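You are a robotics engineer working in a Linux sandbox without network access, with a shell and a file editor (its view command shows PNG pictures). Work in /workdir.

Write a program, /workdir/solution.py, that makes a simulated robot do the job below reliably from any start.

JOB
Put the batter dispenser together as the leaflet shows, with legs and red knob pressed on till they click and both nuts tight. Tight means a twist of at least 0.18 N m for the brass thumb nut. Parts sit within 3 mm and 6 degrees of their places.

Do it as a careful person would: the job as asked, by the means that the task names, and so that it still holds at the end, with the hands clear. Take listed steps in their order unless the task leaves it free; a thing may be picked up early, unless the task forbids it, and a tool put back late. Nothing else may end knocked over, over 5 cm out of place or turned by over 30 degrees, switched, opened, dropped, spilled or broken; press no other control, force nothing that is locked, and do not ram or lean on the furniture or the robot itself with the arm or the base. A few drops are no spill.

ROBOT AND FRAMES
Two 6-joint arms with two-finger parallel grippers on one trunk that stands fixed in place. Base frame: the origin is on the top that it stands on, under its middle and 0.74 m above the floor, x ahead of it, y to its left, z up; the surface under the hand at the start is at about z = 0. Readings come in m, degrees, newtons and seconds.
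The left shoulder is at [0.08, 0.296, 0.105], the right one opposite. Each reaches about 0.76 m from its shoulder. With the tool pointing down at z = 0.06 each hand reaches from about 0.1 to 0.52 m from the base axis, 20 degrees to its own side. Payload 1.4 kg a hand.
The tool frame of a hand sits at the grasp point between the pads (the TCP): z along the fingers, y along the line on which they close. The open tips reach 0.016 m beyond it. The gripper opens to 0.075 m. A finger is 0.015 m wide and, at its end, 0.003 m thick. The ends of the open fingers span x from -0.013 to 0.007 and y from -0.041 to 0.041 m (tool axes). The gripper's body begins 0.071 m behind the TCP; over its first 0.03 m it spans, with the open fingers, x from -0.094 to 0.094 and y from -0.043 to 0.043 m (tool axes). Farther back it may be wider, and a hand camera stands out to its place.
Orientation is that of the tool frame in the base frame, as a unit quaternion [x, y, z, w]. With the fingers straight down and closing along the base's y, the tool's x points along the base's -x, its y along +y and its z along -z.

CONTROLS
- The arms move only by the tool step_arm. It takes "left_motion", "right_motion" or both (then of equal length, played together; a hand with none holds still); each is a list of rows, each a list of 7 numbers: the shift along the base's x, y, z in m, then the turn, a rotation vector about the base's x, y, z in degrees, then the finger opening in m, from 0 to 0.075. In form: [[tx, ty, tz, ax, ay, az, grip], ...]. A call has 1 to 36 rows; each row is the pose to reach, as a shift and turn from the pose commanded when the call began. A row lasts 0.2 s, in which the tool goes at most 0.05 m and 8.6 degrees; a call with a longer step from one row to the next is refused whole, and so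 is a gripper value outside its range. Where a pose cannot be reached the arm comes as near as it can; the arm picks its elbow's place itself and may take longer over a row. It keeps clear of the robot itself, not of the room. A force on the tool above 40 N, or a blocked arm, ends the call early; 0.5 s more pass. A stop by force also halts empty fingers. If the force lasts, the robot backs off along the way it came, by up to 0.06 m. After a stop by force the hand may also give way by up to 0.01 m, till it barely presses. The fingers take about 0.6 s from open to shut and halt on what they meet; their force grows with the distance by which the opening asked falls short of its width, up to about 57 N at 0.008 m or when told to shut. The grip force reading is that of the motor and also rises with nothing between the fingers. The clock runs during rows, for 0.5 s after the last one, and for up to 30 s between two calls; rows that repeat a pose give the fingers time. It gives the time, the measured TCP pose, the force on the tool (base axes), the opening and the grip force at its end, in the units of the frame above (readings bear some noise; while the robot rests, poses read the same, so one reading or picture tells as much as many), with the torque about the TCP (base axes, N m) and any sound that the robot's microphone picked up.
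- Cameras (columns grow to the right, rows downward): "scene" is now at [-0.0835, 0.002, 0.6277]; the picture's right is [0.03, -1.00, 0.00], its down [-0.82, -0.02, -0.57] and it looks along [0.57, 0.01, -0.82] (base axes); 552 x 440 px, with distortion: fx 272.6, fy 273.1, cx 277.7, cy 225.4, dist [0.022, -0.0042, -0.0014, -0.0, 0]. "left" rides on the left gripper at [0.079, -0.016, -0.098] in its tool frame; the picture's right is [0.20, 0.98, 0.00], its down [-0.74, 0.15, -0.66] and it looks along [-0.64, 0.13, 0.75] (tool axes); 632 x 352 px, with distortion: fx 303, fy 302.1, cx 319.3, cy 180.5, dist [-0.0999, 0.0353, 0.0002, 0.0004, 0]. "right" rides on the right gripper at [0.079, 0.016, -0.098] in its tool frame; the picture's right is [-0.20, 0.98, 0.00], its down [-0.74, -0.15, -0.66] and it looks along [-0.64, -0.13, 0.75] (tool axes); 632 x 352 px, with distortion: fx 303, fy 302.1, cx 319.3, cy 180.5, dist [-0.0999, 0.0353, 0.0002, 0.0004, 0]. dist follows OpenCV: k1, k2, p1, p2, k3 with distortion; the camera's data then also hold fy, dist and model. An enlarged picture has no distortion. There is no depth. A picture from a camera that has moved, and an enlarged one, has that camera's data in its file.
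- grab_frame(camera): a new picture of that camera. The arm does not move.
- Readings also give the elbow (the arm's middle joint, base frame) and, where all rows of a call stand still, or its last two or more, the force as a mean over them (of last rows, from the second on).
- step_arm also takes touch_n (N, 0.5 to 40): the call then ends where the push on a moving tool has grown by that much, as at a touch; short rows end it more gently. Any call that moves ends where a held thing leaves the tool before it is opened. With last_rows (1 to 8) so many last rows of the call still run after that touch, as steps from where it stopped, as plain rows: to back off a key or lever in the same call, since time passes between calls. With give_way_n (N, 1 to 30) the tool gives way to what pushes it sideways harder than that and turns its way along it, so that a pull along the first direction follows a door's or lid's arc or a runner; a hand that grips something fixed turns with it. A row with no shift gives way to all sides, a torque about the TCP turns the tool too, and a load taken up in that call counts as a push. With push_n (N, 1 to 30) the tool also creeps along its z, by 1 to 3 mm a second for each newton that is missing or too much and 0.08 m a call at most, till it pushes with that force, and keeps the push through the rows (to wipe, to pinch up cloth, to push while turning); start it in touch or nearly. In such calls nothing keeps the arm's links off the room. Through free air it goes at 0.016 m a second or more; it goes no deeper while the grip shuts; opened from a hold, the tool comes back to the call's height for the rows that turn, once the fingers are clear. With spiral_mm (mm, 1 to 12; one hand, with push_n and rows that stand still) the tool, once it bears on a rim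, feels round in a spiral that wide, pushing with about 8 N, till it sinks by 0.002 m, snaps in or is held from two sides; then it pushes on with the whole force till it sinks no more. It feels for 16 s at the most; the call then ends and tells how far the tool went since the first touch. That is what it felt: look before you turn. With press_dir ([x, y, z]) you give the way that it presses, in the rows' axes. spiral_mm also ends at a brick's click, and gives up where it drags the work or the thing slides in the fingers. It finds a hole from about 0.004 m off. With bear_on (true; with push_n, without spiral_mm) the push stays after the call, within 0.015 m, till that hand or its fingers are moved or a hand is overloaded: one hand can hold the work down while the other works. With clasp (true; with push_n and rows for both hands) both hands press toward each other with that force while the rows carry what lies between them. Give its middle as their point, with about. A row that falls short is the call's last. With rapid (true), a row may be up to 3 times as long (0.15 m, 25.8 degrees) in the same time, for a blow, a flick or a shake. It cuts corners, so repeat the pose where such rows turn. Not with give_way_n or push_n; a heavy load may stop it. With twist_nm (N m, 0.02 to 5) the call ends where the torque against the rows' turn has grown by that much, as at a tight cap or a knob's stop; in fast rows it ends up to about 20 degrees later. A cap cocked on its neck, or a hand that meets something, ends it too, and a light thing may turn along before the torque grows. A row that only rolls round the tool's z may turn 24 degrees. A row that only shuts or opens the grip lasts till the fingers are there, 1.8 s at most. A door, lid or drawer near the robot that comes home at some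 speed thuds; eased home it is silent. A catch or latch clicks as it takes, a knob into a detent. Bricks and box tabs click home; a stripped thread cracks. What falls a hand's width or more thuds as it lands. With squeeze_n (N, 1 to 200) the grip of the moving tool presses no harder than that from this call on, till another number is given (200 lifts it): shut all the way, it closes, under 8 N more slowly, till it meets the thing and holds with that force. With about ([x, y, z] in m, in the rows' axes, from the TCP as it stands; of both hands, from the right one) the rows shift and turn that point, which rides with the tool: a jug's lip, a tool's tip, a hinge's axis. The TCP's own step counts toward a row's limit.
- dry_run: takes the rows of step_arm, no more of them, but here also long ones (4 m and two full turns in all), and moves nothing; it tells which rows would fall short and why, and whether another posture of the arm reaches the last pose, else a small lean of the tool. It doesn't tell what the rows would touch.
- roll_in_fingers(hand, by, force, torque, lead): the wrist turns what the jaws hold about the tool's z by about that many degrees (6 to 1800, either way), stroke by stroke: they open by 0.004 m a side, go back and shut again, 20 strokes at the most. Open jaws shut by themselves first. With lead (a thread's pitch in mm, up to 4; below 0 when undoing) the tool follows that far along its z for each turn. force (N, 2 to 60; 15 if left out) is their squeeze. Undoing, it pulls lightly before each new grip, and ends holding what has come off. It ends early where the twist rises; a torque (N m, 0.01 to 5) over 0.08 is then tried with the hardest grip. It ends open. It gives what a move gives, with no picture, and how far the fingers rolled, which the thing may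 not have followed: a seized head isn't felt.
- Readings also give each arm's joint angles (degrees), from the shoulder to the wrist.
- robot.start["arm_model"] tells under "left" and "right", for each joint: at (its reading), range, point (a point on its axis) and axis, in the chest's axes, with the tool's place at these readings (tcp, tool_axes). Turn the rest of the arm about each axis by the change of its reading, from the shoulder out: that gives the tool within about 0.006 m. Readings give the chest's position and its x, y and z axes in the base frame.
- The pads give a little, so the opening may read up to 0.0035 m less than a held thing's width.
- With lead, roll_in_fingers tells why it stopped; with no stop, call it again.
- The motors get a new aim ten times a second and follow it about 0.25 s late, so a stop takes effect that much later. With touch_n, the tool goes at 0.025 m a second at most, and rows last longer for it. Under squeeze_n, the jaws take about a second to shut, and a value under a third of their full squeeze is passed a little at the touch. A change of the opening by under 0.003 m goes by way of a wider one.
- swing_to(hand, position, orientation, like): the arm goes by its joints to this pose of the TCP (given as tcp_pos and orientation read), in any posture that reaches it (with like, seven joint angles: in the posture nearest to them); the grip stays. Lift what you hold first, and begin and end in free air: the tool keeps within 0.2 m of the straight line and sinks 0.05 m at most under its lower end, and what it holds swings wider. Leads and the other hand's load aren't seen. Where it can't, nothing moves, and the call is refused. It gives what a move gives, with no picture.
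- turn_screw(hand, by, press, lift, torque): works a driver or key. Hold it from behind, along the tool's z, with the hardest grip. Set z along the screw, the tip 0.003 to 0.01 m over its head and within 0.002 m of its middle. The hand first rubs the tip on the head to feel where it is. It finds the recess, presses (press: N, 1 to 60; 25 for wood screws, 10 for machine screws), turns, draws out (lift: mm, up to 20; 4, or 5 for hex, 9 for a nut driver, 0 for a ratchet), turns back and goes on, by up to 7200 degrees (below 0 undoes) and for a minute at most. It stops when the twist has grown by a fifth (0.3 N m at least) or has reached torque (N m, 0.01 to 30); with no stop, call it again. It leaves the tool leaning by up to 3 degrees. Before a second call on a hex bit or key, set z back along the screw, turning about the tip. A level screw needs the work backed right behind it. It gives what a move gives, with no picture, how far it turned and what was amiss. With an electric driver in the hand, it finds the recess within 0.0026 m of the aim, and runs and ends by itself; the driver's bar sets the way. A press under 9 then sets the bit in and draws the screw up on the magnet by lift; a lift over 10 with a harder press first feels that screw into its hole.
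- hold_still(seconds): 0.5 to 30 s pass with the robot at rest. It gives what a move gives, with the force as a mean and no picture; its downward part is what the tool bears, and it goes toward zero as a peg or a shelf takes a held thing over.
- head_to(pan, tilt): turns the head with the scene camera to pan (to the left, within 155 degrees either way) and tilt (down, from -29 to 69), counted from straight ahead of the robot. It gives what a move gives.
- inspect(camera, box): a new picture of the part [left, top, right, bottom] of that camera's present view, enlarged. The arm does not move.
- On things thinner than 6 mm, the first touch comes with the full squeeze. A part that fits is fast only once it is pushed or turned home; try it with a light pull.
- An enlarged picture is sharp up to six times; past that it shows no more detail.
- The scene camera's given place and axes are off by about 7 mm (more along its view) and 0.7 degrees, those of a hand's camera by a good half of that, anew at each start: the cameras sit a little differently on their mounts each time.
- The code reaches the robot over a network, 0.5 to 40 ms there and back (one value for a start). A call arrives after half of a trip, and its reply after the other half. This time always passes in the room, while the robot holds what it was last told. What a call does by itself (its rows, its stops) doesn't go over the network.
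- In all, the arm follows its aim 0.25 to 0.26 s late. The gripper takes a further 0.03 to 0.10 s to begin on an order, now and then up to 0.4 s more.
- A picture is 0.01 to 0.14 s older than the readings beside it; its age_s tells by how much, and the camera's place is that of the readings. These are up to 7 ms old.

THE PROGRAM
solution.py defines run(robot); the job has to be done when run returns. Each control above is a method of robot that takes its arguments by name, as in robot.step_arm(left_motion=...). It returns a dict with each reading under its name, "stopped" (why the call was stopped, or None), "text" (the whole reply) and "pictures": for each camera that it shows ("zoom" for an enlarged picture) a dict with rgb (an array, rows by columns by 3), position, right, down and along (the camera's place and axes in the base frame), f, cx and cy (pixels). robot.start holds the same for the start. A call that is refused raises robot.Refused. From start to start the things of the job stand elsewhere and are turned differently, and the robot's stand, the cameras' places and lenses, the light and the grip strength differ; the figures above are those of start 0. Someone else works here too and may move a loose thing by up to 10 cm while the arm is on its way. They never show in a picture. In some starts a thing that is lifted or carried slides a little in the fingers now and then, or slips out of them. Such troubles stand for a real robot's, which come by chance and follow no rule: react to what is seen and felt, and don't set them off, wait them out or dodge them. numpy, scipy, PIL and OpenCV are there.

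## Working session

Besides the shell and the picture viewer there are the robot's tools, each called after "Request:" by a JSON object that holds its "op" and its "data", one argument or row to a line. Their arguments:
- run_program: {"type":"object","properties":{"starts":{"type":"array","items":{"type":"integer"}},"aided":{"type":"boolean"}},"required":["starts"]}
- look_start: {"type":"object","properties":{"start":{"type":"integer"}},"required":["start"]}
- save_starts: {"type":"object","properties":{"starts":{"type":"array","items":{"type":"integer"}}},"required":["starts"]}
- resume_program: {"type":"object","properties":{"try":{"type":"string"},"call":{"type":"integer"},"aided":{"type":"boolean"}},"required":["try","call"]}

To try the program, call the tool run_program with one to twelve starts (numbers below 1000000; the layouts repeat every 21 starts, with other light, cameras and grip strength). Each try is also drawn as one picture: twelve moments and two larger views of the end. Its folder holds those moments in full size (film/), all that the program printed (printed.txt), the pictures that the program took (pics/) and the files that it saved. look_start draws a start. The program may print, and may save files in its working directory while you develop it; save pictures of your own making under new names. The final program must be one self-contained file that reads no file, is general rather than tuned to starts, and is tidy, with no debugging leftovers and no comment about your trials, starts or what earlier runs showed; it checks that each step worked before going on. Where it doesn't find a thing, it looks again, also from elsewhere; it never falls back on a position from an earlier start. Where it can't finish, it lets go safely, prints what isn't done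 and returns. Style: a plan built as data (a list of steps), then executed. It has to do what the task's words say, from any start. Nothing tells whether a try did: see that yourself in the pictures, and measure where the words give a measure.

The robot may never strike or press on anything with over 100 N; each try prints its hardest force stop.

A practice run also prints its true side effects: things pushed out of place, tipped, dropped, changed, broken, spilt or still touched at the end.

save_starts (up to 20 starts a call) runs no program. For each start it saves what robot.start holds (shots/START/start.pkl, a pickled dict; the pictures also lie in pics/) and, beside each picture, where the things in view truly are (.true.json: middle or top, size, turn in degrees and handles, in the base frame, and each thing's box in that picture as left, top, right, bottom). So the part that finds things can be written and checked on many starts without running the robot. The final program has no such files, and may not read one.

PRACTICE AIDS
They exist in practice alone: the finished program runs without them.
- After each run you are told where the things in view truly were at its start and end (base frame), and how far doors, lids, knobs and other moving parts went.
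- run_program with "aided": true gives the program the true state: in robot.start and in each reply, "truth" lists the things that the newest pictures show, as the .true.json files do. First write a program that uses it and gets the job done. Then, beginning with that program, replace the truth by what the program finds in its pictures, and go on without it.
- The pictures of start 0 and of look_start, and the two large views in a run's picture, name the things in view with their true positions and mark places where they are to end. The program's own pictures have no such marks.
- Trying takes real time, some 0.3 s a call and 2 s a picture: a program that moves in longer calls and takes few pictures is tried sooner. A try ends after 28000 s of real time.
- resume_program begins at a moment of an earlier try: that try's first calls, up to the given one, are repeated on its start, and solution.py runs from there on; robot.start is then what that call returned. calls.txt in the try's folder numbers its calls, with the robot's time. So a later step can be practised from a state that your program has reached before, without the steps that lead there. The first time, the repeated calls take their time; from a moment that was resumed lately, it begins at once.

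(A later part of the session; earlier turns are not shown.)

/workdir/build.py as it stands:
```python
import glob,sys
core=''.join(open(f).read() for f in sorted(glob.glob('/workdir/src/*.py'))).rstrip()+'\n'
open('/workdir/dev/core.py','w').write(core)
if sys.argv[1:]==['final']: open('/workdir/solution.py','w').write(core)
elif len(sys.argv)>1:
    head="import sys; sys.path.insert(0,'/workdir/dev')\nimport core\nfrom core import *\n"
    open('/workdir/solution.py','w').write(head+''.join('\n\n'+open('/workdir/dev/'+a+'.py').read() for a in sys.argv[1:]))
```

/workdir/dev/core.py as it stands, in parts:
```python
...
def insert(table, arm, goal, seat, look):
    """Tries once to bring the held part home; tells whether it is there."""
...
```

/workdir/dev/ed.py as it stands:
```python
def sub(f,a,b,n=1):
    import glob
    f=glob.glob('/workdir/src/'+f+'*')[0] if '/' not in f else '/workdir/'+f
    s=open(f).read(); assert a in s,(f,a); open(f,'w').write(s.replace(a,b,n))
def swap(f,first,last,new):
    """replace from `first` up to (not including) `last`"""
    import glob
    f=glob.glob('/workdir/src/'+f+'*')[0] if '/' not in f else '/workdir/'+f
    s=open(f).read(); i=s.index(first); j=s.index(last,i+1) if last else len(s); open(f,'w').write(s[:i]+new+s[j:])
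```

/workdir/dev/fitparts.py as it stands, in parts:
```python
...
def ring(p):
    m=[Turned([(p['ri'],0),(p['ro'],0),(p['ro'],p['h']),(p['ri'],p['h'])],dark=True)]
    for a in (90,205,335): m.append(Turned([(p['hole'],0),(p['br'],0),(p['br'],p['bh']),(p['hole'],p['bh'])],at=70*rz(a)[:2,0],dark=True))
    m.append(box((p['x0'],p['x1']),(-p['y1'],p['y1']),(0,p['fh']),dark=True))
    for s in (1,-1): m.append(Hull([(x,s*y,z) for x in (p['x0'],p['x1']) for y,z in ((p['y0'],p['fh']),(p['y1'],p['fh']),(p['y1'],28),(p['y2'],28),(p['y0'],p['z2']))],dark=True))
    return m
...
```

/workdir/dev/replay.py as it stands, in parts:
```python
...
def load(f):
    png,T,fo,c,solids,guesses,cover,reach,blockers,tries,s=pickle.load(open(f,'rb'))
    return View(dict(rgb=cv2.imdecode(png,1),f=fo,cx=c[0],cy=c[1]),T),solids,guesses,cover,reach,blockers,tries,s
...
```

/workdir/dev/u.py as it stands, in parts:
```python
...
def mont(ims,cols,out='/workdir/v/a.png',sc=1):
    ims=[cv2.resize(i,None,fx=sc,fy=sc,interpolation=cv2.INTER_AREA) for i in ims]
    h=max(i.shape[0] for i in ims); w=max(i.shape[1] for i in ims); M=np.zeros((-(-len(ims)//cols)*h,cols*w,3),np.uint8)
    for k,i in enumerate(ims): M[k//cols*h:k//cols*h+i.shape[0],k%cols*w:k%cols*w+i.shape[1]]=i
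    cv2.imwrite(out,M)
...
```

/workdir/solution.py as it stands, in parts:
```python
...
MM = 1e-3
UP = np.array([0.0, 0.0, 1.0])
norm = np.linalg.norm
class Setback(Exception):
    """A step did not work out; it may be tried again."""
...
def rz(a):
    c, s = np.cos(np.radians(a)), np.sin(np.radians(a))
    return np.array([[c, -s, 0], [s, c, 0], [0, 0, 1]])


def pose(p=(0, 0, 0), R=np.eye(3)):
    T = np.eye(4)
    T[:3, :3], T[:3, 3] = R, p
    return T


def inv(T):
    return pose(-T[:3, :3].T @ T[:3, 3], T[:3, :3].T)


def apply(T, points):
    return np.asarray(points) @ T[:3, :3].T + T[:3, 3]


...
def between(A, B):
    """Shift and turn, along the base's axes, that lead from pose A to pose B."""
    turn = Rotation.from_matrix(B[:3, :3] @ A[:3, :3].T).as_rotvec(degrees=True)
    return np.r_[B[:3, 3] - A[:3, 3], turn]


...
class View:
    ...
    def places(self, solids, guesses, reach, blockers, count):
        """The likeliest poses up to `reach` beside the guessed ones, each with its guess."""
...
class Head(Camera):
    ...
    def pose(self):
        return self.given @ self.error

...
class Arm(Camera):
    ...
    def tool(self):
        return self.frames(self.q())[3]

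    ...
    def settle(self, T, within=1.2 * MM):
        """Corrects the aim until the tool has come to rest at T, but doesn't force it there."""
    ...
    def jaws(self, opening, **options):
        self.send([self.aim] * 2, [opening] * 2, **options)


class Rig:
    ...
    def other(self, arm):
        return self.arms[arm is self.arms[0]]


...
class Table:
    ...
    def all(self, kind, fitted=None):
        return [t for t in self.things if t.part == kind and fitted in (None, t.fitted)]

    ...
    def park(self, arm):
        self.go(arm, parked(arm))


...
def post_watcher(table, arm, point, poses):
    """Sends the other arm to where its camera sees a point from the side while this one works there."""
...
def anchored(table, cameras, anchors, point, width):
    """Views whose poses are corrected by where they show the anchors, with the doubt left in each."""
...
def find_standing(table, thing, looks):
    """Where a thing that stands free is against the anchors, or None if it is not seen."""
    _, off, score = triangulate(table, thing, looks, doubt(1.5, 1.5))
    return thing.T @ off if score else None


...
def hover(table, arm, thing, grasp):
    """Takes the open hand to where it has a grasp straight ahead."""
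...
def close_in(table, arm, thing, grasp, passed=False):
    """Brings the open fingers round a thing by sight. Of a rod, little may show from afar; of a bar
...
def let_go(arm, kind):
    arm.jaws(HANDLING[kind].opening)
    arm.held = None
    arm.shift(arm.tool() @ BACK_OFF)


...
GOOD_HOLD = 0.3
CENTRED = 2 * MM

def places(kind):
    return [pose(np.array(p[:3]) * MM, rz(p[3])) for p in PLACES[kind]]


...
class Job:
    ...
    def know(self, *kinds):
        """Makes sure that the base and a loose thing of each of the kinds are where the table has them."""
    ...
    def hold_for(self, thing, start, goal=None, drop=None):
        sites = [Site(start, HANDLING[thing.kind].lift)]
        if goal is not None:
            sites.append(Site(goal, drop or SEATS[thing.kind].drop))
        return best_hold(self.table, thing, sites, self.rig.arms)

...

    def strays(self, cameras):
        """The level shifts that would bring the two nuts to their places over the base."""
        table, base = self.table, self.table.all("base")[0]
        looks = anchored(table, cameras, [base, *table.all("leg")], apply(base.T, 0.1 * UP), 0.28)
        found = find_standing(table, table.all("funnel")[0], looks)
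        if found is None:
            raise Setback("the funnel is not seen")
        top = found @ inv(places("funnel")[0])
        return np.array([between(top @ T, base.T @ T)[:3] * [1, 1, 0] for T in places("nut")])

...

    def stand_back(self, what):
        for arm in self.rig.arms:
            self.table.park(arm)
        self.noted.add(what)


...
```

Request:
{"op": "run_program", "data": {
  "starts": [144,145,155,156,157,158,159,161,162,163,164,165],
  "aided": false
}}

```text
start 144: the program ran to its end; ended at 1608 s after 917 calls; force stops 0; side effects: none; picture: runs/051_start144/film.png
truly, at the start (base frame, m): dispenser base middle [0.423, 0.135, 0.012], turned -97.0 degrees; drip cup middle [0.283, 0.203, 0.018], turned -167.0 degrees; carrier ring middle [0.271, 0.355, 0.014], turned 0.0 degrees; batter funnel middle [0.44, -0.161, 0.07], turned -89.0 degrees; valve plunger middle [0.408, 0.36, 0.078], turned -110.0 degrees; guide bar middle [0.172, 0.114, 0.005], turned 131.0 degrees; dispenser leg middle [0.458, 0.495, 0.075], turned -110.0 degrees; dispenser leg middle [0.441, 0.45, 0.075], turned -110.0 degrees; dispenser leg middle [0.425, 0.405, 0.075], turned -110.0 degrees; brass thumb nut middle [0.152, -0.011, 0.007], turned 161.0 degrees; brass thumb nut middle [0.613, 0.045, 0.007], turned 24.0 degrees; red plunger knob middle [0.284, -0.048, 0.013], turned 74.0 degrees; funnel rest middle [0.44, -0.116, 0.038], turned -79.0 degrees; drying block middle [0.433, 0.427, 0.011], turned -110.0 degrees; dispenser leaflet middle [0.63, 0.442, 0.133], turned -90.0 degrees
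truly, at the end (base frame, m): dispenser base middle [0.423, 0.135, 0.012], turned -97.0 degrees; drip cup middle [0.413, 0.135, 0.028], turned -174.0 degrees; carrier ring middle [0.422, 0.134, 0.144], turned -96.0 degrees; batter funnel middle [0.409, 0.091, 0.137], turned -97.0 degrees; valve plunger middle [0.414, 0.134, 0.146], turned -128.0 degrees; guide bar middle [0.414, 0.135, 0.187], turned 174.0 degrees; dispenser leg middle [0.483, 0.128, 0.077], turned -76.0 degrees; dispenser leg middle [0.376, 0.077, 0.077], turned -127.0 degrees; dispenser leg middle [0.391, 0.203, 0.077], turned -137.0 degrees; brass thumb nut middle [0.354, 0.142, 0.199], turned -127.0 degrees; brass thumb nut middle [0.475, 0.128, 0.199], turned 163.0 degrees; red plunger knob middle [0.414, 0.134, 0.223], turned 127.0 degrees
lay the bar over plunger and studs: left hand out of reach, approached as far as the arm can
The dispenser is assembled.

start 145: the program ran to its end; ended at 1763 s after 1002 calls; force stops 0; side effects: none; picture: runs/051_start145/film.png
truly, at the start (base frame, m): dispenser base middle [0.388, 0.137, 0.012], turned 177.0 degrees; drip cup middle [0.228, 0.366, 0.018], turned -147.0 degrees; carrier ring middle [0.143, 0.141, 0.014], turned 90.0 degrees; batter funnel middle [0.455, -0.188, 0.07], turned -74.0 degrees; valve plunger middle [0.424, 0.326, 0.078], turned -80.0 degrees; guide bar middle [0.546, 0.128, 0.005], turned 73.0 degrees; dispenser leg middle [0.4, 0.468, 0.075], turned -80.0 degrees; dispenser leg middle [0.408, 0.421, 0.075], turned -80.0 degrees; dispenser leg middle [0.416, 0.373, 0.075], turned -83.0 degrees; brass thumb nut middle [0.053, -0.116, 0.007], turned 167.0 degrees; brass thumb nut middle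 [0.189, -0.129, 0.007], turned -117.0 degrees; red plunger knob middle [0.117, -0.149, 0.013], turned 161.0 degrees; funnel rest middle [0.442, -0.146, 0.038], turned -64.0 degrees; drying block middle [0.412, 0.397, 0.011], turned -80.0 degrees; dispenser leaflet middle [0.616, 0.446, 0.133], turned -92.0 degrees
truly, at the end (base frame, m): dispenser base middle [0.388, 0.137, 0.012], turned 177.0 degrees; drip cup middle [0.389, 0.145, 0.028], turned 44.0 degrees; carrier ring middle [0.387, 0.138, 0.144], turned 177.0 degrees; batter funnel middle [0.344, 0.149, 0.137], turned 178.0 degrees; valve plunger middle [0.389, 0.148, 0.146], turned -82.0 degrees; guide bar middle [0.389, 0.148, 0.187], turned 88.0 degrees; dispenser leg middle [0.453, 0.174, 0.077], turned -112.0 degrees; dispenser leg middle [0.386, 0.077, 0.077], turned -83.0 degrees; dispenser leg middle [0.327, 0.179, 0.077], turned -133.0 degrees; brass thumb nut middle [0.387, 0.087, 0.199], turned -70.0 degrees; brass thumb nut middle [0.391, 0.209, 0.199], turned -32.0 degrees; red plunger knob middle [0.389, 0.148, 0.223], turned -152.0 degrees
set the cup into its seat: stopped in row 17 (left hand): the held thing left the tool; the commanded pose is now the measured one
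lay the bar over plunger and studs: the bar is not where it was
The dispenser is assembled.

start 155: the program ran to its end; ended at 1475 s after 824 calls; force stops 0; side effects: none; picture: runs/051_start155/film.png
truly, at the start (base frame, m): dispenser base middle [0.331, 0.138, 0.012], turned -100.0 degrees; drip cup middle [0.377, 0.538, 0.018], turned 27.0 degrees; carrier ring middle [0.161, 0.465, 0.014], turned 64.0 degrees; batter funnel middle [0.43, -0.143, 0.07], turned -89.0 degrees; valve plunger middle [0.401, 0.295, 0.078], turned -88.0 degrees; guide bar middle [0.121, -0.086, 0.005], turned 60.0 degrees; dispenser leg middle [0.395, 0.439, 0.075], turned -88.0 degrees; dispenser leg middle [0.397, 0.391, 0.075], turned -88.0 degrees; dispenser leg middle [0.399, 0.343, 0.075], turned -88.0 degrees; brass thumb nut middle [0.322, -0.196, 0.007], turned 115.0 degrees; brass thumb nut middle [0.252, -0.077, 0.007], turned 50.0 degrees; red plunger knob middle [0.107, 0.143, 0.013], turned -6.0 degrees; funnel rest middle [0.429, -0.099, 0.038], turned -79.0 degrees; drying block middle [0.398, 0.367, 0.011], turned -88.0 degrees; dispenser leaflet middle [0.552, 0.44, 0.133], turned -92.0 degrees
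truly, at the end (base frame, m): dispenser base middle [0.331, 0.138, 0.012], turned -100.0 degrees; drip cup middle [0.322, 0.14, 0.028], turned -53.0 degrees; carrier ring middle [0.33, 0.137, 0.144], turned -100.0 degrees; batter funnel middle [0.314, 0.097, 0.137], turned -99.0 degrees; valve plunger middle [0.322, 0.141, 0.146], turned -88.0 degrees; guide bar middle [0.321, 0.141, 0.187], turned 170.0 degrees; dispenser leg middle [0.39, 0.127, 0.077], turned -39.0 degrees; dispenser leg middle [0.281, 0.082, 0.077], turned -60.0 degrees; dispenser leg middle [0.303, 0.207, 0.077], turned -30.0 degrees; brass thumb nut middle [0.261, 0.151, 0.199], turned 112.0 degrees; brass thumb nut middle [0.382, 0.131, 0.199], turned 8.0 degrees; red plunger knob middle [0.322, 0.141, 0.223], turned -56.0 degrees
The dispenser is assembled.

start 156: the program ran to its end; ended at 1568 s after 879 calls; force stops 0; side effects: none; picture: runs/051_start156/film.png
truly, at the start (base frame, m): dispenser base middle [0.196, -0.023, 0.012], turned 95.0 degrees; drip cup middle [0.233, 0.399, 0.018], turned 50.0 degrees; carrier ring middle [0.223, 0.232, 0.014], turned 68.0 degrees; batter funnel middle [0.549, -0.277, 0.07], turned -127.0 degrees; valve plunger middle [0.473, 0.153, 0.078], turned -82.0 degrees; guide bar middle [0.33, -0.254, 0.005], turned -74.0 degrees; dispenser leg middle [0.453, 0.296, 0.075], turned -82.0 degrees; dispenser leg middle [0.459, 0.248, 0.075], turned -82.0 degrees; dispenser leg middle [0.466, 0.2, 0.075], turned -82.0 degrees; brass thumb nut middle [0.346, -0.079, 0.007], turned -3.0 degrees; red plunger knob middle [0.326, 0.028, 0.013], turned 38.0 degrees; drying block middle [0.463, 0.224, 0.011], turned -82.0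 degrees; funnel rest middle [0.576, -0.242, 0.038], turned -117.0 degrees; dispenser leaflet middle [0.623, 0.29, 0.133], turned -88.0 degrees
truly, at the end (base frame, m): dispenser base middle [0.196, -0.023, 0.012], turned 96.0 degrees; drip cup middle [0.207, -0.023, 0.028], turned -64.0 degrees; carrier ring middle [0.197, -0.021, 0.144], turned 96.0 degrees; batter funnel middle [0.201, 0.023, 0.137], turned 95.0 degrees; valve plunger middle [0.205, -0.021, 0.146], turned -102.0 degrees; guide bar middle [0.206, -0.021, 0.187], turned 5.0 degrees; dispenser leg middle [0.242, -0.082, 0.077], turned -125.0 degrees; dispenser leg middle [0.137, -0.029, 0.077], turned -164.0 degrees; dispenser leg middle [0.23, 0.044, 0.077], turned -124.0 degrees; brass thumb nut middle [0.144, -0.027, 0.199], turned -2.0 degrees; brass thumb nut middle [0.266, -0.016, 0.199], turned 17.0 degrees; red plunger knob middle [0.205, -0.021, 0.223], turned 82.0 degrees
The dispenser is assembled.

start 157: the program ran to its end; ended at 1631 s after 923 calls; force stops 0; side effects: none; picture: runs/051_start157/film.png
truly, at the start (base frame, m): dispenser base middle [0.409, 0.003, 0.012], turned -98.0 degrees; drip cup middle [0.306, 0.415, 0.018], turned -106.0 degrees; carrier ring middle [0.187, 0.146, 0.014], turned 159.0 degrees; batter funnel middle [0.428, -0.29, 0.07], turned -117.0 degrees; valve plunger middle [0.426, 0.191, 0.078], turned -89.0 degrees; guide bar middle [0.169, -0.161, 0.005], turned 13.0 degrees; dispenser leg middle [0.423, 0.335, 0.075], turned -89.0 degrees; dispenser leg middle [0.424, 0.287, 0.075], turned -89.0 degrees; dispenser leg middle [0.425, 0.239, 0.075], turned -89.0 degrees; brass thumb nut middle [0.242, -0.361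, 0.007], turned -72.0 degrees; brass thumb nut middle [0.354, -0.131, 0.007], turned -127.0 degrees; red plunger knob middle [0.269, -0.013, 0.013], turned -102.0 degrees; funnel rest middle [0.449, -0.252, 0.038], turned -105.0 degrees; drying block middle [0.425, 0.263, 0.011], turned -89.0 degrees; dispenser leaflet middle [0.577, 0.349, 0.133], turned -88.0 degrees
truly, at the end (base frame, m): dispenser base middle [0.409, 0.004, 0.012], turned -98.0 degrees; drip cup middle [0.399, 0.004, 0.028], turned -166.0 degrees; carrier ring middle [0.408, 0.003, 0.144], turned -98.0 degrees; batter funnel middle [0.393, -0.039, 0.137], turned -98.0 degrees; valve plunger middle [0.4, 0.005, 0.146], turned -66.0 degrees; guide bar middle [0.401, 0.005, 0.187], turned 172.0 degrees; dispenser leg middle [0.468, -0.005, 0.077], turned -99.0 degrees; dispenser leg middle [0.36, -0.053, 0.077], turned -75.0 degrees; dispenser leg middle [0.379, 0.072, 0.077], turned -118.0 degrees; brass thumb nut middle [0.46, -0.004, 0.199], turned 18.0 degrees; brass thumb nut middle [0.339, 0.014, 0.199], turned 164.0 degrees; red plunger knob middle [0.4, 0.005, 0.223], turned -80.0 degrees
The dispenser is assembled.

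start 158: the program ran to its end; ended at 1570 s after 893 calls; force stops 0; side effects: none; picture: runs/051_start158/film.png
truly, at the start (base frame, m): dispenser base middle [0.369, 0.0, 0.012], turned 4.0 degrees; drip cup middle [0.29, 0.368, 0.018], turned 42.0 degrees; carrier ring middle [0.223, 0.183, 0.014], turned 8.0 degrees; batter funnel middle [0.555, -0.276, 0.07], turned -97.0 degrees; valve plunger middle [0.448, 0.19, 0.078], turned -96.0 degrees; guide bar middle [0.431, -0.225, 0.005], turned -98.0 degrees; dispenser leg middle [0.465, 0.333, 0.075], turned -96.0 degrees; dispenser leg middle [0.459, 0.285, 0.075], turned -96.0 degrees; dispenser leg middle [0.454, 0.238, 0.075], turned -96.0 degrees; brass thumb nut middle [0.232, -0.234, 0.007], turned 107.0 degrees; red plunger knob middle [0.317, -0.281, 0.013], turned -118.0 degrees; drying block middle [0.457, 0.262, 0.011], turned -96.0 degrees; funnel rest middle [0.56, -0.232, 0.038], turned -87.0 degrees; dispenser leaflet middle [0.622, 0.338, 0.133], turned -91.0 degrees
truly, at the end (base frame, m): dispenser base middle [0.369, 0.0, 0.012], turned 4.0 degrees; drip cup middle [0.37, -0.009, 0.028], turned -24.0 degrees; carrier ring middle [0.37, -0.001, 0.144], turned 4.0 degrees; batter funnel middle [0.414, -0.007, 0.137], turned 4.0 degrees; valve plunger middle [0.369, -0.01, 0.146], turned -109.0 degrees; guide bar middle [0.37, -0.01, 0.187], turned -86.0 degrees; dispenser leg middle [0.434, -0.035, 0.077], turned -107.0 degrees; dispenser leg middle [0.308, -0.044, 0.077], turned -128.0 degrees; dispenser leg middle [0.365, 0.06, 0.077], turned -65.0 degrees; brass thumb nut middle [0.373, -0.071, 0.199], turned 161.0 degrees; brass thumb nut middle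 [0.365, 0.051, 0.199], turned -174.0 degrees; red plunger knob middle [0.369, -0.01, 0.223], turned -24.0 degrees
set nut 2 on its stud: the nut is not where it was
The dispenser is assembled.

start 159: the program ran to its end; ended at 1555 s after 890 calls; force stops 0; side effects: none; picture: runs/051_start159/film.png
truly, at the start (base frame, m): dispenser base middle [0.209, 0.048, 0.012], turned -52.0 degrees; drip cup middle [0.259, 0.507, 0.018], turned 36.0 degrees; carrier ring middle [0.226, 0.299, 0.014], turned 25.0 degrees; batter funnel middle [0.3, -0.255, 0.07], turned -94.0 degrees; valve plunger middle [0.389, 0.227, 0.078], turned -83.0 degrees; guide bar middle [0.442, 0.013, 0.005], turned 27.0 degrees; dispenser leg middle [0.372, 0.37, 0.075], turned -83.0 degrees; dispenser leg middle [0.378, 0.322, 0.075], turned -83.0 degrees; dispenser leg middle [0.383, 0.274, 0.075], turned -83.0 degrees; brass thumb nut middle [0.381, -0.079, 0.007], turned -162.0 degrees; brass thumb nut middle [0.464, -0.176, 0.007], turned -104.0 degrees; red plunger knob middle [0.126, -0.145, 0.013], turned 23.0 degrees; drying block middle [0.381, 0.298, 0.011], turned -83.0 degrees; funnel rest middle [0.303, -0.211, 0.038], turned -84.0 degrees; dispenser leaflet middle [0.558, 0.403, 0.133], turned -92.0 degrees
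truly, at the end (base frame, m): dispenser base middle [0.209, 0.048, 0.012], turned -52.0 degrees; drip cup middle [0.201, 0.042, 0.028], turned -68.0 degrees; carrier ring middle [0.209, 0.047, 0.144], turned -53.0 degrees; batter funnel middle [0.228, 0.008, 0.137], turned -53.0 degrees; valve plunger middle [0.201, 0.043, 0.146], turned -130.0 degrees; guide bar middle [0.201, 0.043, 0.187], turned 36.0 degrees; dispenser leg middle [0.216, -0.026, 0.077], turned -154.0 degrees; dispenser leg middle [0.256, 0.085, 0.077], turned -142.0 degrees; dispenser leg middle [0.139, 0.074, 0.077], turned -154.0 degrees; brass thumb nut middle [0.152, 0.007, 0.198], turned -168.0 degrees; brass thumb nut middle [0.25, 0.08, 0.199], turned -132.0 degrees; red plunger knob middle [0.201, 0.043, 0.223], turned 59.0 degrees; dispenser leaflet middle [0.558, 0.403, 0.133], turned -92.0 degrees; drying block middle [0.38, 0.298, 0.011], turned -83.0 degrees
The dispenser is assembled.

start 161: the program ran to its end; ended at 1704 s after 1003 calls; force stops 0; side effects: none; picture: runs/051_start161/film.png
truly, at the start (base frame, m): dispenser base middle [0.27, 0.109, 0.012], turned -1.0 degrees; carrier ring middle [0.3, 0.321, 0.014], turned -18.0 degrees; batter funnel middle [0.453, -0.216, 0.07], turned -99.0 degrees; valve plunger middle [0.471, 0.261, 0.078], turned -79.0 degrees; guide bar middle [0.287, -0.177, 0.005], turned -44.0 degrees; dispenser leg middle [0.445, 0.403, 0.075], turned -79.0 degrees; dispenser leg middle [0.454, 0.356, 0.075], turned -79.0 degrees; dispenser leg middle [0.462, 0.309, 0.075], turned -79.0 degrees; brass thumb nut middle [0.142, -0.12, 0.007], turned 76.0 degrees; brass thumb nut middle [0.367, -0.027, 0.007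], turned 10.0 degrees; red plunger knob middle [0.474, 0.073, 0.013], turned -11.0 degrees; funnel rest middle [0.459, -0.172, 0.038], turned -89.0 degrees; drying block middle [0.458, 0.332, 0.011], turned -79.0 degrees; dispenser leaflet middle [0.632, 0.382, 0.133], turned -90.0 degrees
truly, at the end (base frame, m): dispenser base middle [0.27, 0.109, 0.012], turned -1.0 degrees; drip cup middle [0.272, 0.098, 0.028], turned 7.0 degrees; carrier ring middle [0.271, 0.108, 0.144], turned -1.0 degrees; batter funnel middle [0.314, 0.097, 0.137], turned -1.0 degrees; valve plunger middle [0.27, 0.098, 0.146], turned -82.0 degrees; guide bar middle [0.271, 0.098, 0.187], turned 89.0 degrees; dispenser leg middle [0.206, 0.071, 0.077], turned -51.0 degrees; dispenser leg middle [0.272, 0.169, 0.077], turned -131.0 degrees; brass thumb nut middle [0.268, 0.037, 0.199], turned 100.0 degrees; brass thumb nut middle [0.271, 0.159, 0.199], turned -63.0 degrees; red plunger knob middle [0.27, 0.098, 0.223], turned -53.0 degrees
The dispenser is assembled.

start 162: the program ran to its end; ended at 1757 s after 1004 calls; force stops 0; side effects: none; picture: runs/051_start162/film.png
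truly, at the start (base frame, m): dispenser base middle [0.376, -0.112, 0.012], turned 125.0 degrees; drip cup middle [0.214, 0.354, 0.018], turned 165.0 degrees; carrier ring middle [0.25, 0.156, 0.014], turned 102.0 degrees; batter funnel middle [0.497, -0.409, 0.07], turned -130.0 degrees; valve plunger middle [0.409, 0.141, 0.078], turned -116.0 degrees; guide bar middle [0.276, -0.361, 0.005], turned 172.0 degrees; dispenser leg middle [0.472, 0.271, 0.075], turned -116.0 degrees; dispenser leg middle [0.451, 0.228, 0.075], turned -116.0 degrees; dispenser leg middle [0.43, 0.185, 0.075], turned -116.0 degrees; brass thumb nut middle [0.197, -0.269, 0.007], turned 166.0 degrees; red plunger knob middle [0.551, -0.179, 0.013], turned -107.0 degrees; drying block middle [0.441, 0.206, 0.011], turned -116.0 degrees; funnel rest middle [0.525, -0.375, 0.038], turned -120.0 degrees; dispenser leaflet middle [0.629, 0.2, 0.133], turned -90.0 degrees
truly, at the end (base frame, m): dispenser base middle [0.376, -0.112, 0.012], turned 125.0 degrees; drip cup middle [0.385, -0.108, 0.028], turned 171.0 degrees; carrier ring middle [0.377, -0.111, 0.144], turned 125.0 degrees; batter funnel middle [0.359, -0.07, 0.137], turned 125.0 degrees; valve plunger middle [0.385, -0.107, 0.146], turned -112.0 degrees; guide bar middle [0.385, -0.107, 0.187], turned -145.0 degrees; dispenser leg middle [0.445, -0.141, 0.077], turned -105.0 degrees; dispenser leg middle [0.327, -0.147, 0.077], turned -144.0 degrees; dispenser leg middle [0.372, -0.038, 0.077], turned -154.0 degrees; brass thumb nut middle [0.334, -0.142, 0.199], turned -102.0 degrees; brass thumb nut middle [0.435, -0.072, 0.199], turned -163.0 degrees; red plunger knob middle [0.385, -0.107, 0.223], turned -122.0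 degrees
The dispenser is assembled.

start 163: the program ran to its end; ended at 1485 s after 843 calls; force stops 0; side effects: none; picture: runs/051_start163/film.png
truly, at the start (base frame, m): dispenser base middle [0.272, 0.068, 0.012], turned 4.0 degrees; drip cup middle [0.344, 0.543, 0.018], turned -35.0 degrees; carrier ring middle [0.246, 0.305, 0.014], turned -60.0 degrees; batter funnel middle [0.421, -0.244, 0.07], turned -90.0 degrees; valve plunger middle [0.433, 0.221, 0.078], turned -88.0 degrees; guide bar middle [0.361, -0.078, 0.005], turned 167.0 degrees; dispenser leg middle [0.428, 0.365, 0.075], turned -88.0 degrees; dispenser leg middle [0.43, 0.317, 0.075], turned -88.0 degrees; dispenser leg middle [0.431, 0.269, 0.075], turned -88.0 degrees; brass thumb nut middle [0.26, -0.158, 0.007], turned -146.0 degrees; brass thumb nut middle [0.281, -0.413, 0.007], turned 140.0 degrees; red plunger knob middle [0.501, -0.012, 0.013], turned 92.0 degrees; drying block middle [0.431, 0.293, 0.011], turned -88.0 degrees; funnel rest middle [0.421, -0.199, 0.038], turned -80.0 degrees; dispenser leaflet middle [0.579, 0.35, 0.133], turned -90.0 degrees
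truly, at the end (base frame, m): dispenser base middle [0.272, 0.069, 0.012], turned 4.0 degrees; drip cup middle [0.273, 0.058, 0.028], turned -123.0 degrees; carrier ring middle [0.273, 0.069, 0.144], turned 4.0 degrees; batter funnel middle [0.318, 0.063, 0.137], turned 4.0 degrees; valve plunger middle [0.274, 0.06, 0.146], turned -121.0 degrees; guide bar middle [0.274, 0.06, 0.187], turned -85.0 degrees; dispenser leg middle [0.338, 0.034, 0.077], turned -86.0 degrees; dispenser leg middle [0.211, 0.025, 0.077], turned -157.0 degrees; dispenser leg middle [0.267, 0.129, 0.077], turned -111.0 degrees; brass thumb nut middle [0.269, 0.121, 0.199], turned 166.0 degrees; brass thumb nut middle [0.278, -0.001, 0.199], turned 142.0 degrees; red plunger knob middle [0.274, 0.06, 0.223], turned 116.0 degrees
lay the ring on the legs: the ring is not where it was
The dispenser is assembled.

start 164: the program ran to its end; ended at 1650 s after 916 calls; force stops 0; side effects: none; picture: runs/051_start164/film.png
truly, at the start (base frame, m): dispenser base middle [0.282, -0.149, 0.012], turned 154.0 degrees; drip cup middle [0.362, 0.112, 0.018], turned 13.0 degrees; carrier ring middle [0.185, 0.087, 0.014], turned -23.0 degrees; batter funnel middle [0.515, -0.481, 0.07], turned -76.0 degrees; valve plunger middle [0.442, 0.037, 0.078], turned -90.0 degrees; guide bar middle [0.325, -0.391, 0.005], turned -11.0 degrees; dispenser leg middle [0.443, 0.181, 0.075], turned -90.0 degrees; dispenser leg middle [0.442, 0.133, 0.075], turned -90.0 degrees; dispenser leg middle [0.442, 0.085, 0.075], turned -90.0 degrees; brass thumb nut middle [0.26, -0.495, 0.007], turned 68.0 degrees; red plunger knob middle [0.271, -0.655, 0.013], turned 80.0 degrees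; funnel rest middle [0.504, -0.438, 0.038], turned -66.0 degrees; drying block middle [0.442, 0.109, 0.011], turned -90.0 degrees; dispenser leaflet middle [0.605, 0.046, 0.133], turned -92.0 degrees
truly, at the end (base frame, m): dispenser base middle [0.282, -0.149, 0.012], turned 154.0 degrees; drip cup middle [0.287, -0.141, 0.028], turned -72.0 degrees; carrier ring middle [0.281, -0.148, 0.144], turned 154.0 degrees; batter funnel middle [0.246, -0.12, 0.137], turned 154.0 degrees; valve plunger middle [0.287, -0.14, 0.146], turned -65.0 degrees; guide bar middle [0.287, -0.14, 0.187], turned 64.0 degrees; dispenser leg middle [0.256, -0.203, 0.077], turned -126.0 degrees; dispenser leg middle [0.356, -0.141, 0.077], turned -126.0 degrees; dispenser leg middle [0.242, -0.086, 0.077], turned -76.0 degrees; brass thumb nut middle [0.26, -0.195, 0.199], turned -138.0 degrees; brass thumb nut middle [0.313, -0.085, 0.199], turned 79.0 degrees; red plunger knob middle [0.287, -0.14, 0.223], turned 115.0 degrees
hang the funnel in the ring: right hand out of reach, approached as far as the arm can
The dispenser is assembled.

start 165: the program ran to its end; ended at 1542 s after 887 calls; force stops 0; side effects: none; picture: runs/051_start165/film.png
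truly, at the start (base frame, m): dispenser base middle [0.423, 0.135, 0.012], turned -97.0 degrees; drip cup middle [0.283, 0.203, 0.018], turned -167.0 degrees; carrier ring middle [0.271, 0.355, 0.014], turned 0.0 degrees; batter funnel middle [0.44, -0.161, 0.07], turned -89.0 degrees; valve plunger middle [0.408, 0.36, 0.078], turned -110.0 degrees; guide bar middle [0.172, 0.114, 0.005], turned 131.0 degrees; dispenser leg middle [0.458, 0.495, 0.075], turned -110.0 degrees; dispenser leg middle [0.441, 0.45, 0.075], turned -110.0 degrees; dispenser leg middle [0.425, 0.405, 0.075], turned -110.0 degrees; brass thumb nut middle [0.152, -0.011, 0.007], turned 161.0 degrees; brass thumb nut middle [0.613, 0.045, 0.007], turned 24.0 degrees; red plunger knob middle [0.284, -0.048, 0.013], turned 74.0 degrees; funnel rest middle [0.44, -0.116, 0.038], turned -79.0 degrees; drying block middle [0.433, 0.427, 0.011], turned -110.0 degrees; dispenser leaflet middle [0.63, 0.442, 0.133], turned -90.0 degrees
truly, at the end (base frame, m): dispenser base middle [0.423, 0.135, 0.012], turned -97.0 degrees; drip cup middle [0.414, 0.135, 0.028], turned -174.0 degrees; carrier ring middle [0.423, 0.134, 0.144], turned -97.0 degrees; batter funnel middle [0.409, 0.091, 0.137], turned -97.0 degrees; valve plunger middle [0.415, 0.135, 0.146], turned -130.0 degrees; guide bar middle [0.415, 0.134, 0.187], turned 173.0 degrees; dispenser leg middle [0.377, 0.077, 0.077], turned -127.0 degrees; dispenser leg middle [0.391, 0.203, 0.077], turned -117.0 degrees; brass thumb nut middle [0.354, 0.142, 0.199], turned -127.0 degrees; brass thumb nut middle [0.475, 0.127, 0.199], turned -56.0 degrees; red plunger knob middle [0.415, 0.135, 0.223], turned 126.0 degrees
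lay the bar over plunger and studs: left hand out of reach, approached as far as the arm can
The dispenser is assembled.
```

```bash
cd /workdir; cat tools/tol.py; ls runs/051_start155 runs/051_start155/film; tail -5 runs/051_start155/printed.txt
```

```text
"""rows: tag | base x y yaw | legs x y ... | ring x y yaw | funnel yaw | plunger x y | bar x y | nuts x y x y"""
import sys,numpy as np
from scipy.optimize import least_squares
def R(a): a=np.radians(a); return np.array([[np.cos(a),-np.sin(a)],[np.sin(a),np.cos(a)]])
S=np.array([R(a)@[70,0] for a in (90,205,335)])
for line in open(sys.argv[1]):
    tag,*f=line.split('|'); b,legs,ring,fy,pl,bar,nuts=[np.array(x.split(),float) for x in f]; legs=legs.reshape(-1,2); nuts=nuts.reshape(-1,2)
    def res(x):
        P=x[:2]+S@R(x[2]).T; return np.r_[x[:2]+R(x[2])@[0,10]-b[:2],x[2]-b[2],np.ravel([l-P[np.linalg.norm(P-l,axis=1).argmin()] for l in legs])]
    x=least_squares(res,np.r_[b[:2]-R(b[2])@[0,10],b[2]]).x; loc=lambda p:R(-x[2])@(p-x[:2])
    n=np.array(sorted(map(loc,nuts),key=lambda p:-p[1]))-[[0,61],[0,-61]]; rg=loc(ring[:2])-R(ring[2]-x[2])@[0,9.3]
    f=lambda v:'(%4.1f %4.1f)'%tuple(v)
    print(tag,'ring',f(rg),'%4.1f'%(ring[2]-x[2]),'| funnel',f(n.mean(0)),'yaw %4.1f %4.1f'%(np.degrees((n[1,0]-n[0,0])/122),(fy[0]-x[2]+180)%360-180),'| plunger',f(loc(pl)),'bar',f(loc(bar)),'| nuts',f(n[0]),f(n[1]),'worst %.1f'%max(*np.linalg.norm(n,axis=1),np.linalg.norm(loc(pl)),np.linalg.norm(loc(bar))))
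runs/051_start155:
calls.txt
film
film.png
pics
printed.txt
solution.py

runs/051_start155/film:
00_0s.png
01_47s.png
02_98s.png
03_148s.png
04_235s.png
05_331s.png
06_530s.png
07_735s.png
08_907s.png
09_1064s.png
10_1314s.png
11_1475s.png
The dispenser is assembled.
```

```bash
cd /workdir; cat > v/t51.txt <<'E'
144|423 135 -97|483 128 376 77 391 203|422 134 -96|-97|414 134|414 135|354 142 475 128
145|388 137 177|453 174 386 77 327 179|387 138 177|178|389 148|389 148|387 87 391 209
155|331 138 -100|390 127 281 82 303 207|330 137 -100|-99|322 141|321 141|261 151 382 131
156|196 -23 96|242 -82 137 -29 230 44|197 -21 96|95|205 -21|206 -21|144 -27 266 -16
157|409 4 -98|468 -5 360 -53 379 72|408 3 -98|-98|400 5|401 5|460 -4 339 14
158|369 0 4|434 -35 308 -44 365 60|370 -1 4|4|369 -10|370 -10|373 -71 365 51
159|209 48 -52|216 -26 256 85 139 74|209 47 -53|-53|201 43|201 43|152 7 250 80
161|270 109 -1|206 71 272 169|271 108 -1|-1|270 98|271 98|268 37 271 159
162|376 -112 125|445 -141 327 -147 372 -38|377 -111 125|125|385 -107|385 -107|334 -142 435 -72
163|272 69 4|338 34 211 25 267 129|273 69 4|4|274 60|274 60|269 121 278 -1
164|282 -149 154|256 -203 356 -141 242 -86|281 -148 154|154|287 -140|287 -140|260 -195 313 -85
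165|423 135 -97|377 77 391 203|423 134 -97|-97|415 135|415 134|354 142 475 127
E
python3 tools/tol.py v/t51.txt; python3 - <<'E'
import sys,glob; sys.path.insert(0,'dev')
from u import *
ims=[]
for s in (144,145,155,156,157,158,159,161,162,163,164,165):
    im=cv2.imread(sorted(glob.glob(f'runs/051_start{s}/film/11_*'))[0]); im=cv2.resize(im,(480,int(480*im.shape[0]/im.shape[1])),interpolation=cv2.INTER_AREA)
    cv2.putText(im,str(s),(5,40),0,.8,(0,255,255),2); ims.append(im)
mont(ims,4)
E
```

```text
144 ring ( 1.4 -0.2)  0.9 | funnel ( 1.2  1.6) yaw  0.3 -0.1 | plunger ( 2.2  1.2) bar ( 1.3  1.1) | nuts ( 0.9  1.5) ( 1.5  1.7) worst 2.5
145 ring ( 1.2 -0.3) -0.6 | funnel (-0.2 -1.1) yaw  0.5  0.4 | plunger (-0.2 -1.1) bar (-0.2 -1.1) | nuts (-0.8 -1.0) ( 0.3 -1.1) worst 1.3
155 ring ( 0.8 -0.1)  0.0 | funnel (-1.6  0.1) yaw  0.6  1.0 | plunger (-1.7  0.6) bar (-1.5 -0.4) | nuts (-2.3  0.4) (-0.9 -0.2) worst 2.4
156 ring ( 2.0 -0.0)  0.3 | funnel ( 0.6  1.4) yaw -0.5 -0.7 | plunger ( 1.1  1.3) bar ( 1.0  0.3) | nuts ( 1.2  1.6) ( 0.1  1.1) worst 2.0
157 ring ( 1.0  0.1)  0.4 | funnel ( 0.2  0.7) yaw -0.0  0.4 | plunger ( 0.1  1.2) bar (-0.1  2.2) | nuts ( 0.2  0.8) ( 0.1  0.5) worst 2.2
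158 ring ( 1.3 -0.4)  0.2 | funnel (-0.4 -0.0) yaw -0.1  0.2 | plunger (-0.4 -0.0) bar ( 0.6 -0.1) | nuts (-0.3  0.1) (-0.4 -0.2) worst 0.7
159 ring ( 0.9  0.1) -0.8 | funnel (-1.1  1.0) yaw -1.1 -0.8 | plunger (-0.7  0.7) bar (-0.7  0.7) | nuts ( 0.1  1.1) (-2.2  0.9) worst 2.4
161 ring ( 0.8 -0.3)  0.3 | funnel (-0.6 -1.1) yaw -0.1  0.3 | plunger (-0.1 -1.0) bar ( 0.9 -1.0) | nuts (-0.5 -1.0) (-0.6 -1.1) worst 1.4
162 ring ( 0.5 -0.8) -0.2 | funnel (-0.6  0.1) yaw -0.5 -0.2 | plunger (-0.8 -0.3) bar (-0.8 -0.3) | nuts (-0.0  0.5) (-1.1 -0.4) worst 1.1
163 ring ( 1.3  0.6) -0.1 | funnel ( 1.2  0.9) yaw  0.1 -0.1 | plunger ( 1.7  0.8) bar ( 1.7  0.8) | nuts ( 1.1  1.0) ( 1.3  0.7) worst 1.9
164 ring ( 1.3  0.1) -0.2 | funnel (-0.2 -0.2) yaw  0.0 -0.2 | plunger (-0.6 -0.4) bar (-0.6 -0.4) | nuts (-0.2 -0.1) (-0.1 -0.2) worst 0.7
165 ring ( 1.3  0.6) -0.4 | funnel ( 1.8  1.4) yaw -0.5 -0.4 | plunger ( 1.2  1.9) bar ( 2.2  2.0) | nuts ( 2.3  1.4) ( 1.3  1.5) worst 3.0
```

View /workdir/v/a.png

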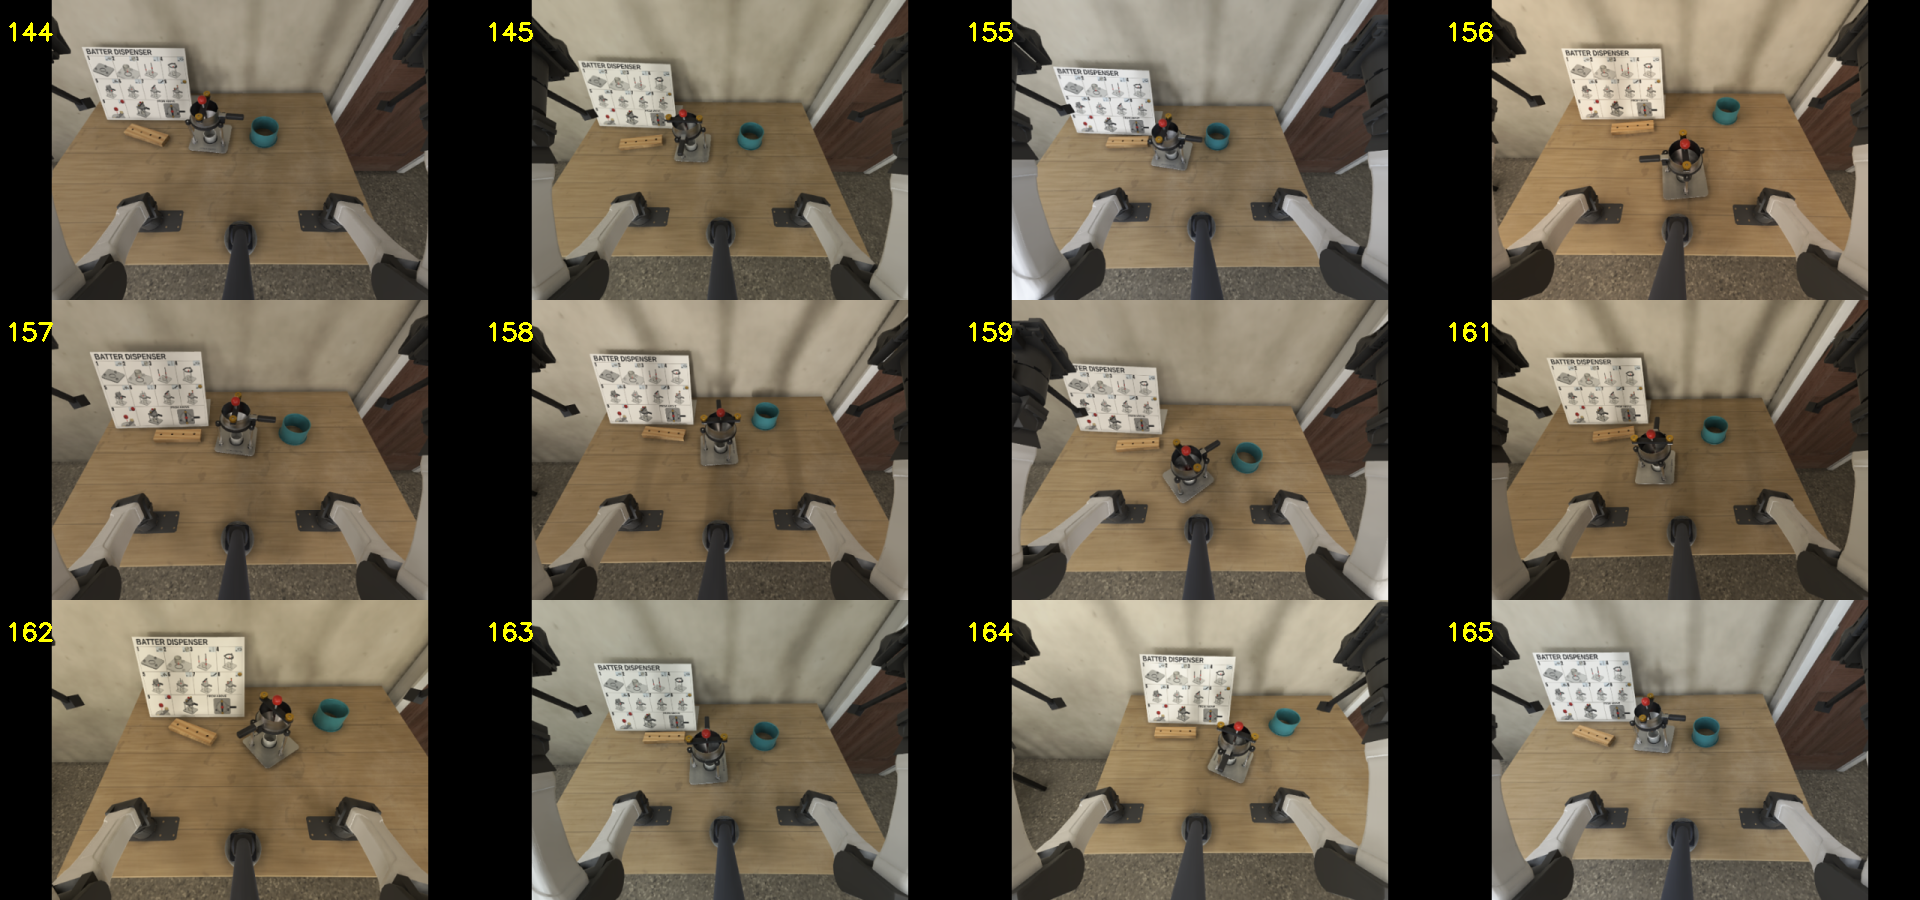

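```bash
cd /workdir; python3 - <<'E'
import sys; sys.path.insert(0,'dev')
from ed import *
sub('90',"CENTRED = 2 * MM","CENTRED = 1.2 * MM")
swap('90',"    def strays(self, cameras):","    def stand_back",'''    def off_centre(self, cameras):
        """The level shift that would bring the top of the funnel over the middle of the base."""
        table, base = self.table, self.table.all("base")[0]
        looks = anchored(table, cameras, [base, *table.all("leg")], apply(base.T, 0.1 * UP), 0.28)
        found = find_standing(table, table.all("funnel")[0], looks)
        if found is None:
            raise Setback("the funnel is not seen")
        top = places("bar")[0]
        return between(found @ inv(places("funnel")[0]) @ top, base.T @ top)[:3] * [1, 1, 0]

    def centre(self, what):
        """The funnel has play in the ring. Until it is seen to hang in the middle, it is nudged by the knob."""
        table, knob = self.table, self.table.all("knob")[0]
        self.know()
        hold = self.hold_for(knob, knob.T)
        if not hold.arm:
            raise Setback("no way to take the knob")
        arm, grasp = hold.arm, pose(R=rz(hold.turns[0])) @ hold.grasp
        table.park(self.rig.other(arm))
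        hover(table, arm, knob, grasp)
        watcher = post_watcher(table, arm, knob.T[:3, 3] + 0.012 * UP, [arm.tool(), knob.T @ grasp])
        cameras = [*watcher, arm, self.rig.head]
        if norm(self.off_centre(cameras)) < CENTRED:
            self.noted.add(what)
            return
        close_in(table, arm, knob, grasp)
        try:
            arm.jaws(0.0)
            for _ in range(6):
                off = self.off_centre(cameras)
                if norm(off) < CENTRED / 2:
                    break
                arm.settle(pose(off) @ arm.tool(), 0.5 * MM)
        finally:
            let_go(arm, "knob")

''')
E
python3 build.py final; diff final_v3.py solution.py; head -22 solution.py; awk 'length>120' solution.py; cat dev/tcent.py | head -40
```

```text
1968c1968
< CENTRED = 2 * MM
---
> CENTRED = 1.2 * MM
2293,2294c2293,2294
<     def strays(self, cameras):
<         """The level shifts that would bring the two nuts to their places over the base."""
---
>     def off_centre(self, cameras):
>         """The level shift that would bring the top of the funnel over the middle of the base."""
2300,2301c2300,2301
<         top = found @ inv(places("funnel")[0])
<         return np.array([between(top @ T, base.T @ T)[:3] * [1, 1, 0] for T in places("nut")])
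---
>         top = places("bar")[0]
>         return between(found @ inv(places("funnel")[0]) @ top, base.T @ top)[:3] * [1, 1, 0]
2304c2304
<         """The funnel has play in the ring. If that leaves a nut far from its place, it is moved by the knob."""
---
>         """The funnel has play in the ring. Until it is seen to hang in the middle, it is nudged by the knob."""
2315c2315
<         if norm(self.strays(cameras), axis=1).max() < CENTRED:
---
>         if norm(self.off_centre(cameras)) < CENTRED:
2322,2323c2322,2323
<                 off = self.strays(cameras).mean(0)
<                 if norm(off) < 0.6 * MM:
---
>                 off = self.off_centre(cameras)
>                 if norm(off) < CENTRED / 2:
"""Puts the batter dispenser together as its leaflet shows.

Parts are found with the scene camera and measured by fitting the edges of their shapes to the
pictures. Each arm learns its own pose error from views of the dispenser's base. Every move is
checked against a model of the table, and every step is checked by sight before the next begins.
Lengths are in metres and angles in degrees; only the shapes are written in millimetres.
"""
import copy
from collections import Counter, namedtuple
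from contextlib import contextmanager, suppress
from functools import lru_cache
from itertools import product

import cv2
import numpy as np
from scipy.linalg import block_diag
from scipy.sparse.csgraph import dijkstra
from scipy.spatial import ConvexHull
from scipy.spatial.transform import Rotation

MM = 1e-3
UP = np.array([0.0, 0.0, 1.0])
import pickle,glob,re,numpy as np
from scipy.optimize import least_squares
def R(a): a=np.radians(a); return np.array([[np.cos(a),-np.sin(a)],[np.sin(a),np.cos(a)]])
S=np.array([R(a)@[70,0] for a in (90,205,335)]); errs=[]
for d in sorted(glob.glob('/workdir/runs/050_start*')):
    L=re.findall(r'STRAYS (\d+) (.*)',open(d+'/log.txt').read())
    if not L: continue
    T=[pickle.load(open(f'{d}/c{k}.shots','rb'))[1] for k,_ in L]; allt=[t for x in T for t in x]
    b=next(t for t in allt if t['name']=='dispenser base'); legs=np.unique([t['centre'][:2] for t in allt if t['name']=='dispenser leg'],axis=0)*1e3; c=np.array(b['centre'][:2])*1e3
    def res(x):
        P=x[:2]+S@R(x[2]).T; return np.r_[x[:2]+R(x[2])@[0,10]-c,x[2]-b['yaw'],np.ravel([l-P[np.linalg.norm(P-l,axis=1).argmin()] for l in legs])]
    x=least_squares(res,np.r_[c-R(b['yaw'])@[0,10],b['yaw']]).x; loc=lambda p:R(-x[2])@(np.array(p[:2])*1e3-x[:2])
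    for (k,txt),tr in zip(L,T):
        n=[loc(t['centre']) for t in tr if 'nut' in t['name']]; m=[np.mean([p-[0,s*61] for p in n if p[1]*s>0] or [[np.nan]*2],axis=0) for s in (1,-1)]
        est=np.array([v.split() for v in re.findall(r'\((-?\d.*?)\)',txt)],float)
        if len(est): errs.append((est-m).ravel())
        print(d[-3:],k,txt.replace("'",'').replace('right','R').replace('left','L').replace('scene','S'),'true',np.round(m,1).tolist())
print('rms',np.sqrt(np.nanmean(np.square(errs),0)),'mean',np.nanmean(errs,0))
```

```bash
cd /workdir; python3 - <<'E'
import sys; sys.path.insert(0,'dev')
from u import *
import core
job,_,_=pickle.load(open('runs/050_start152/c1.pkl','rb'))
core.anchored=lambda *a: None
base=job.table.all('base')[0]
core.find_standing=lambda t,th,l: pose([.001,-.002,0])@base.T@places('funnel')[0]
print(job.off_centre([])*1e3)
E
cp solution.py final_v4.py; cp -r src src_v4
```

```text
[-1.  2.  0.]
```

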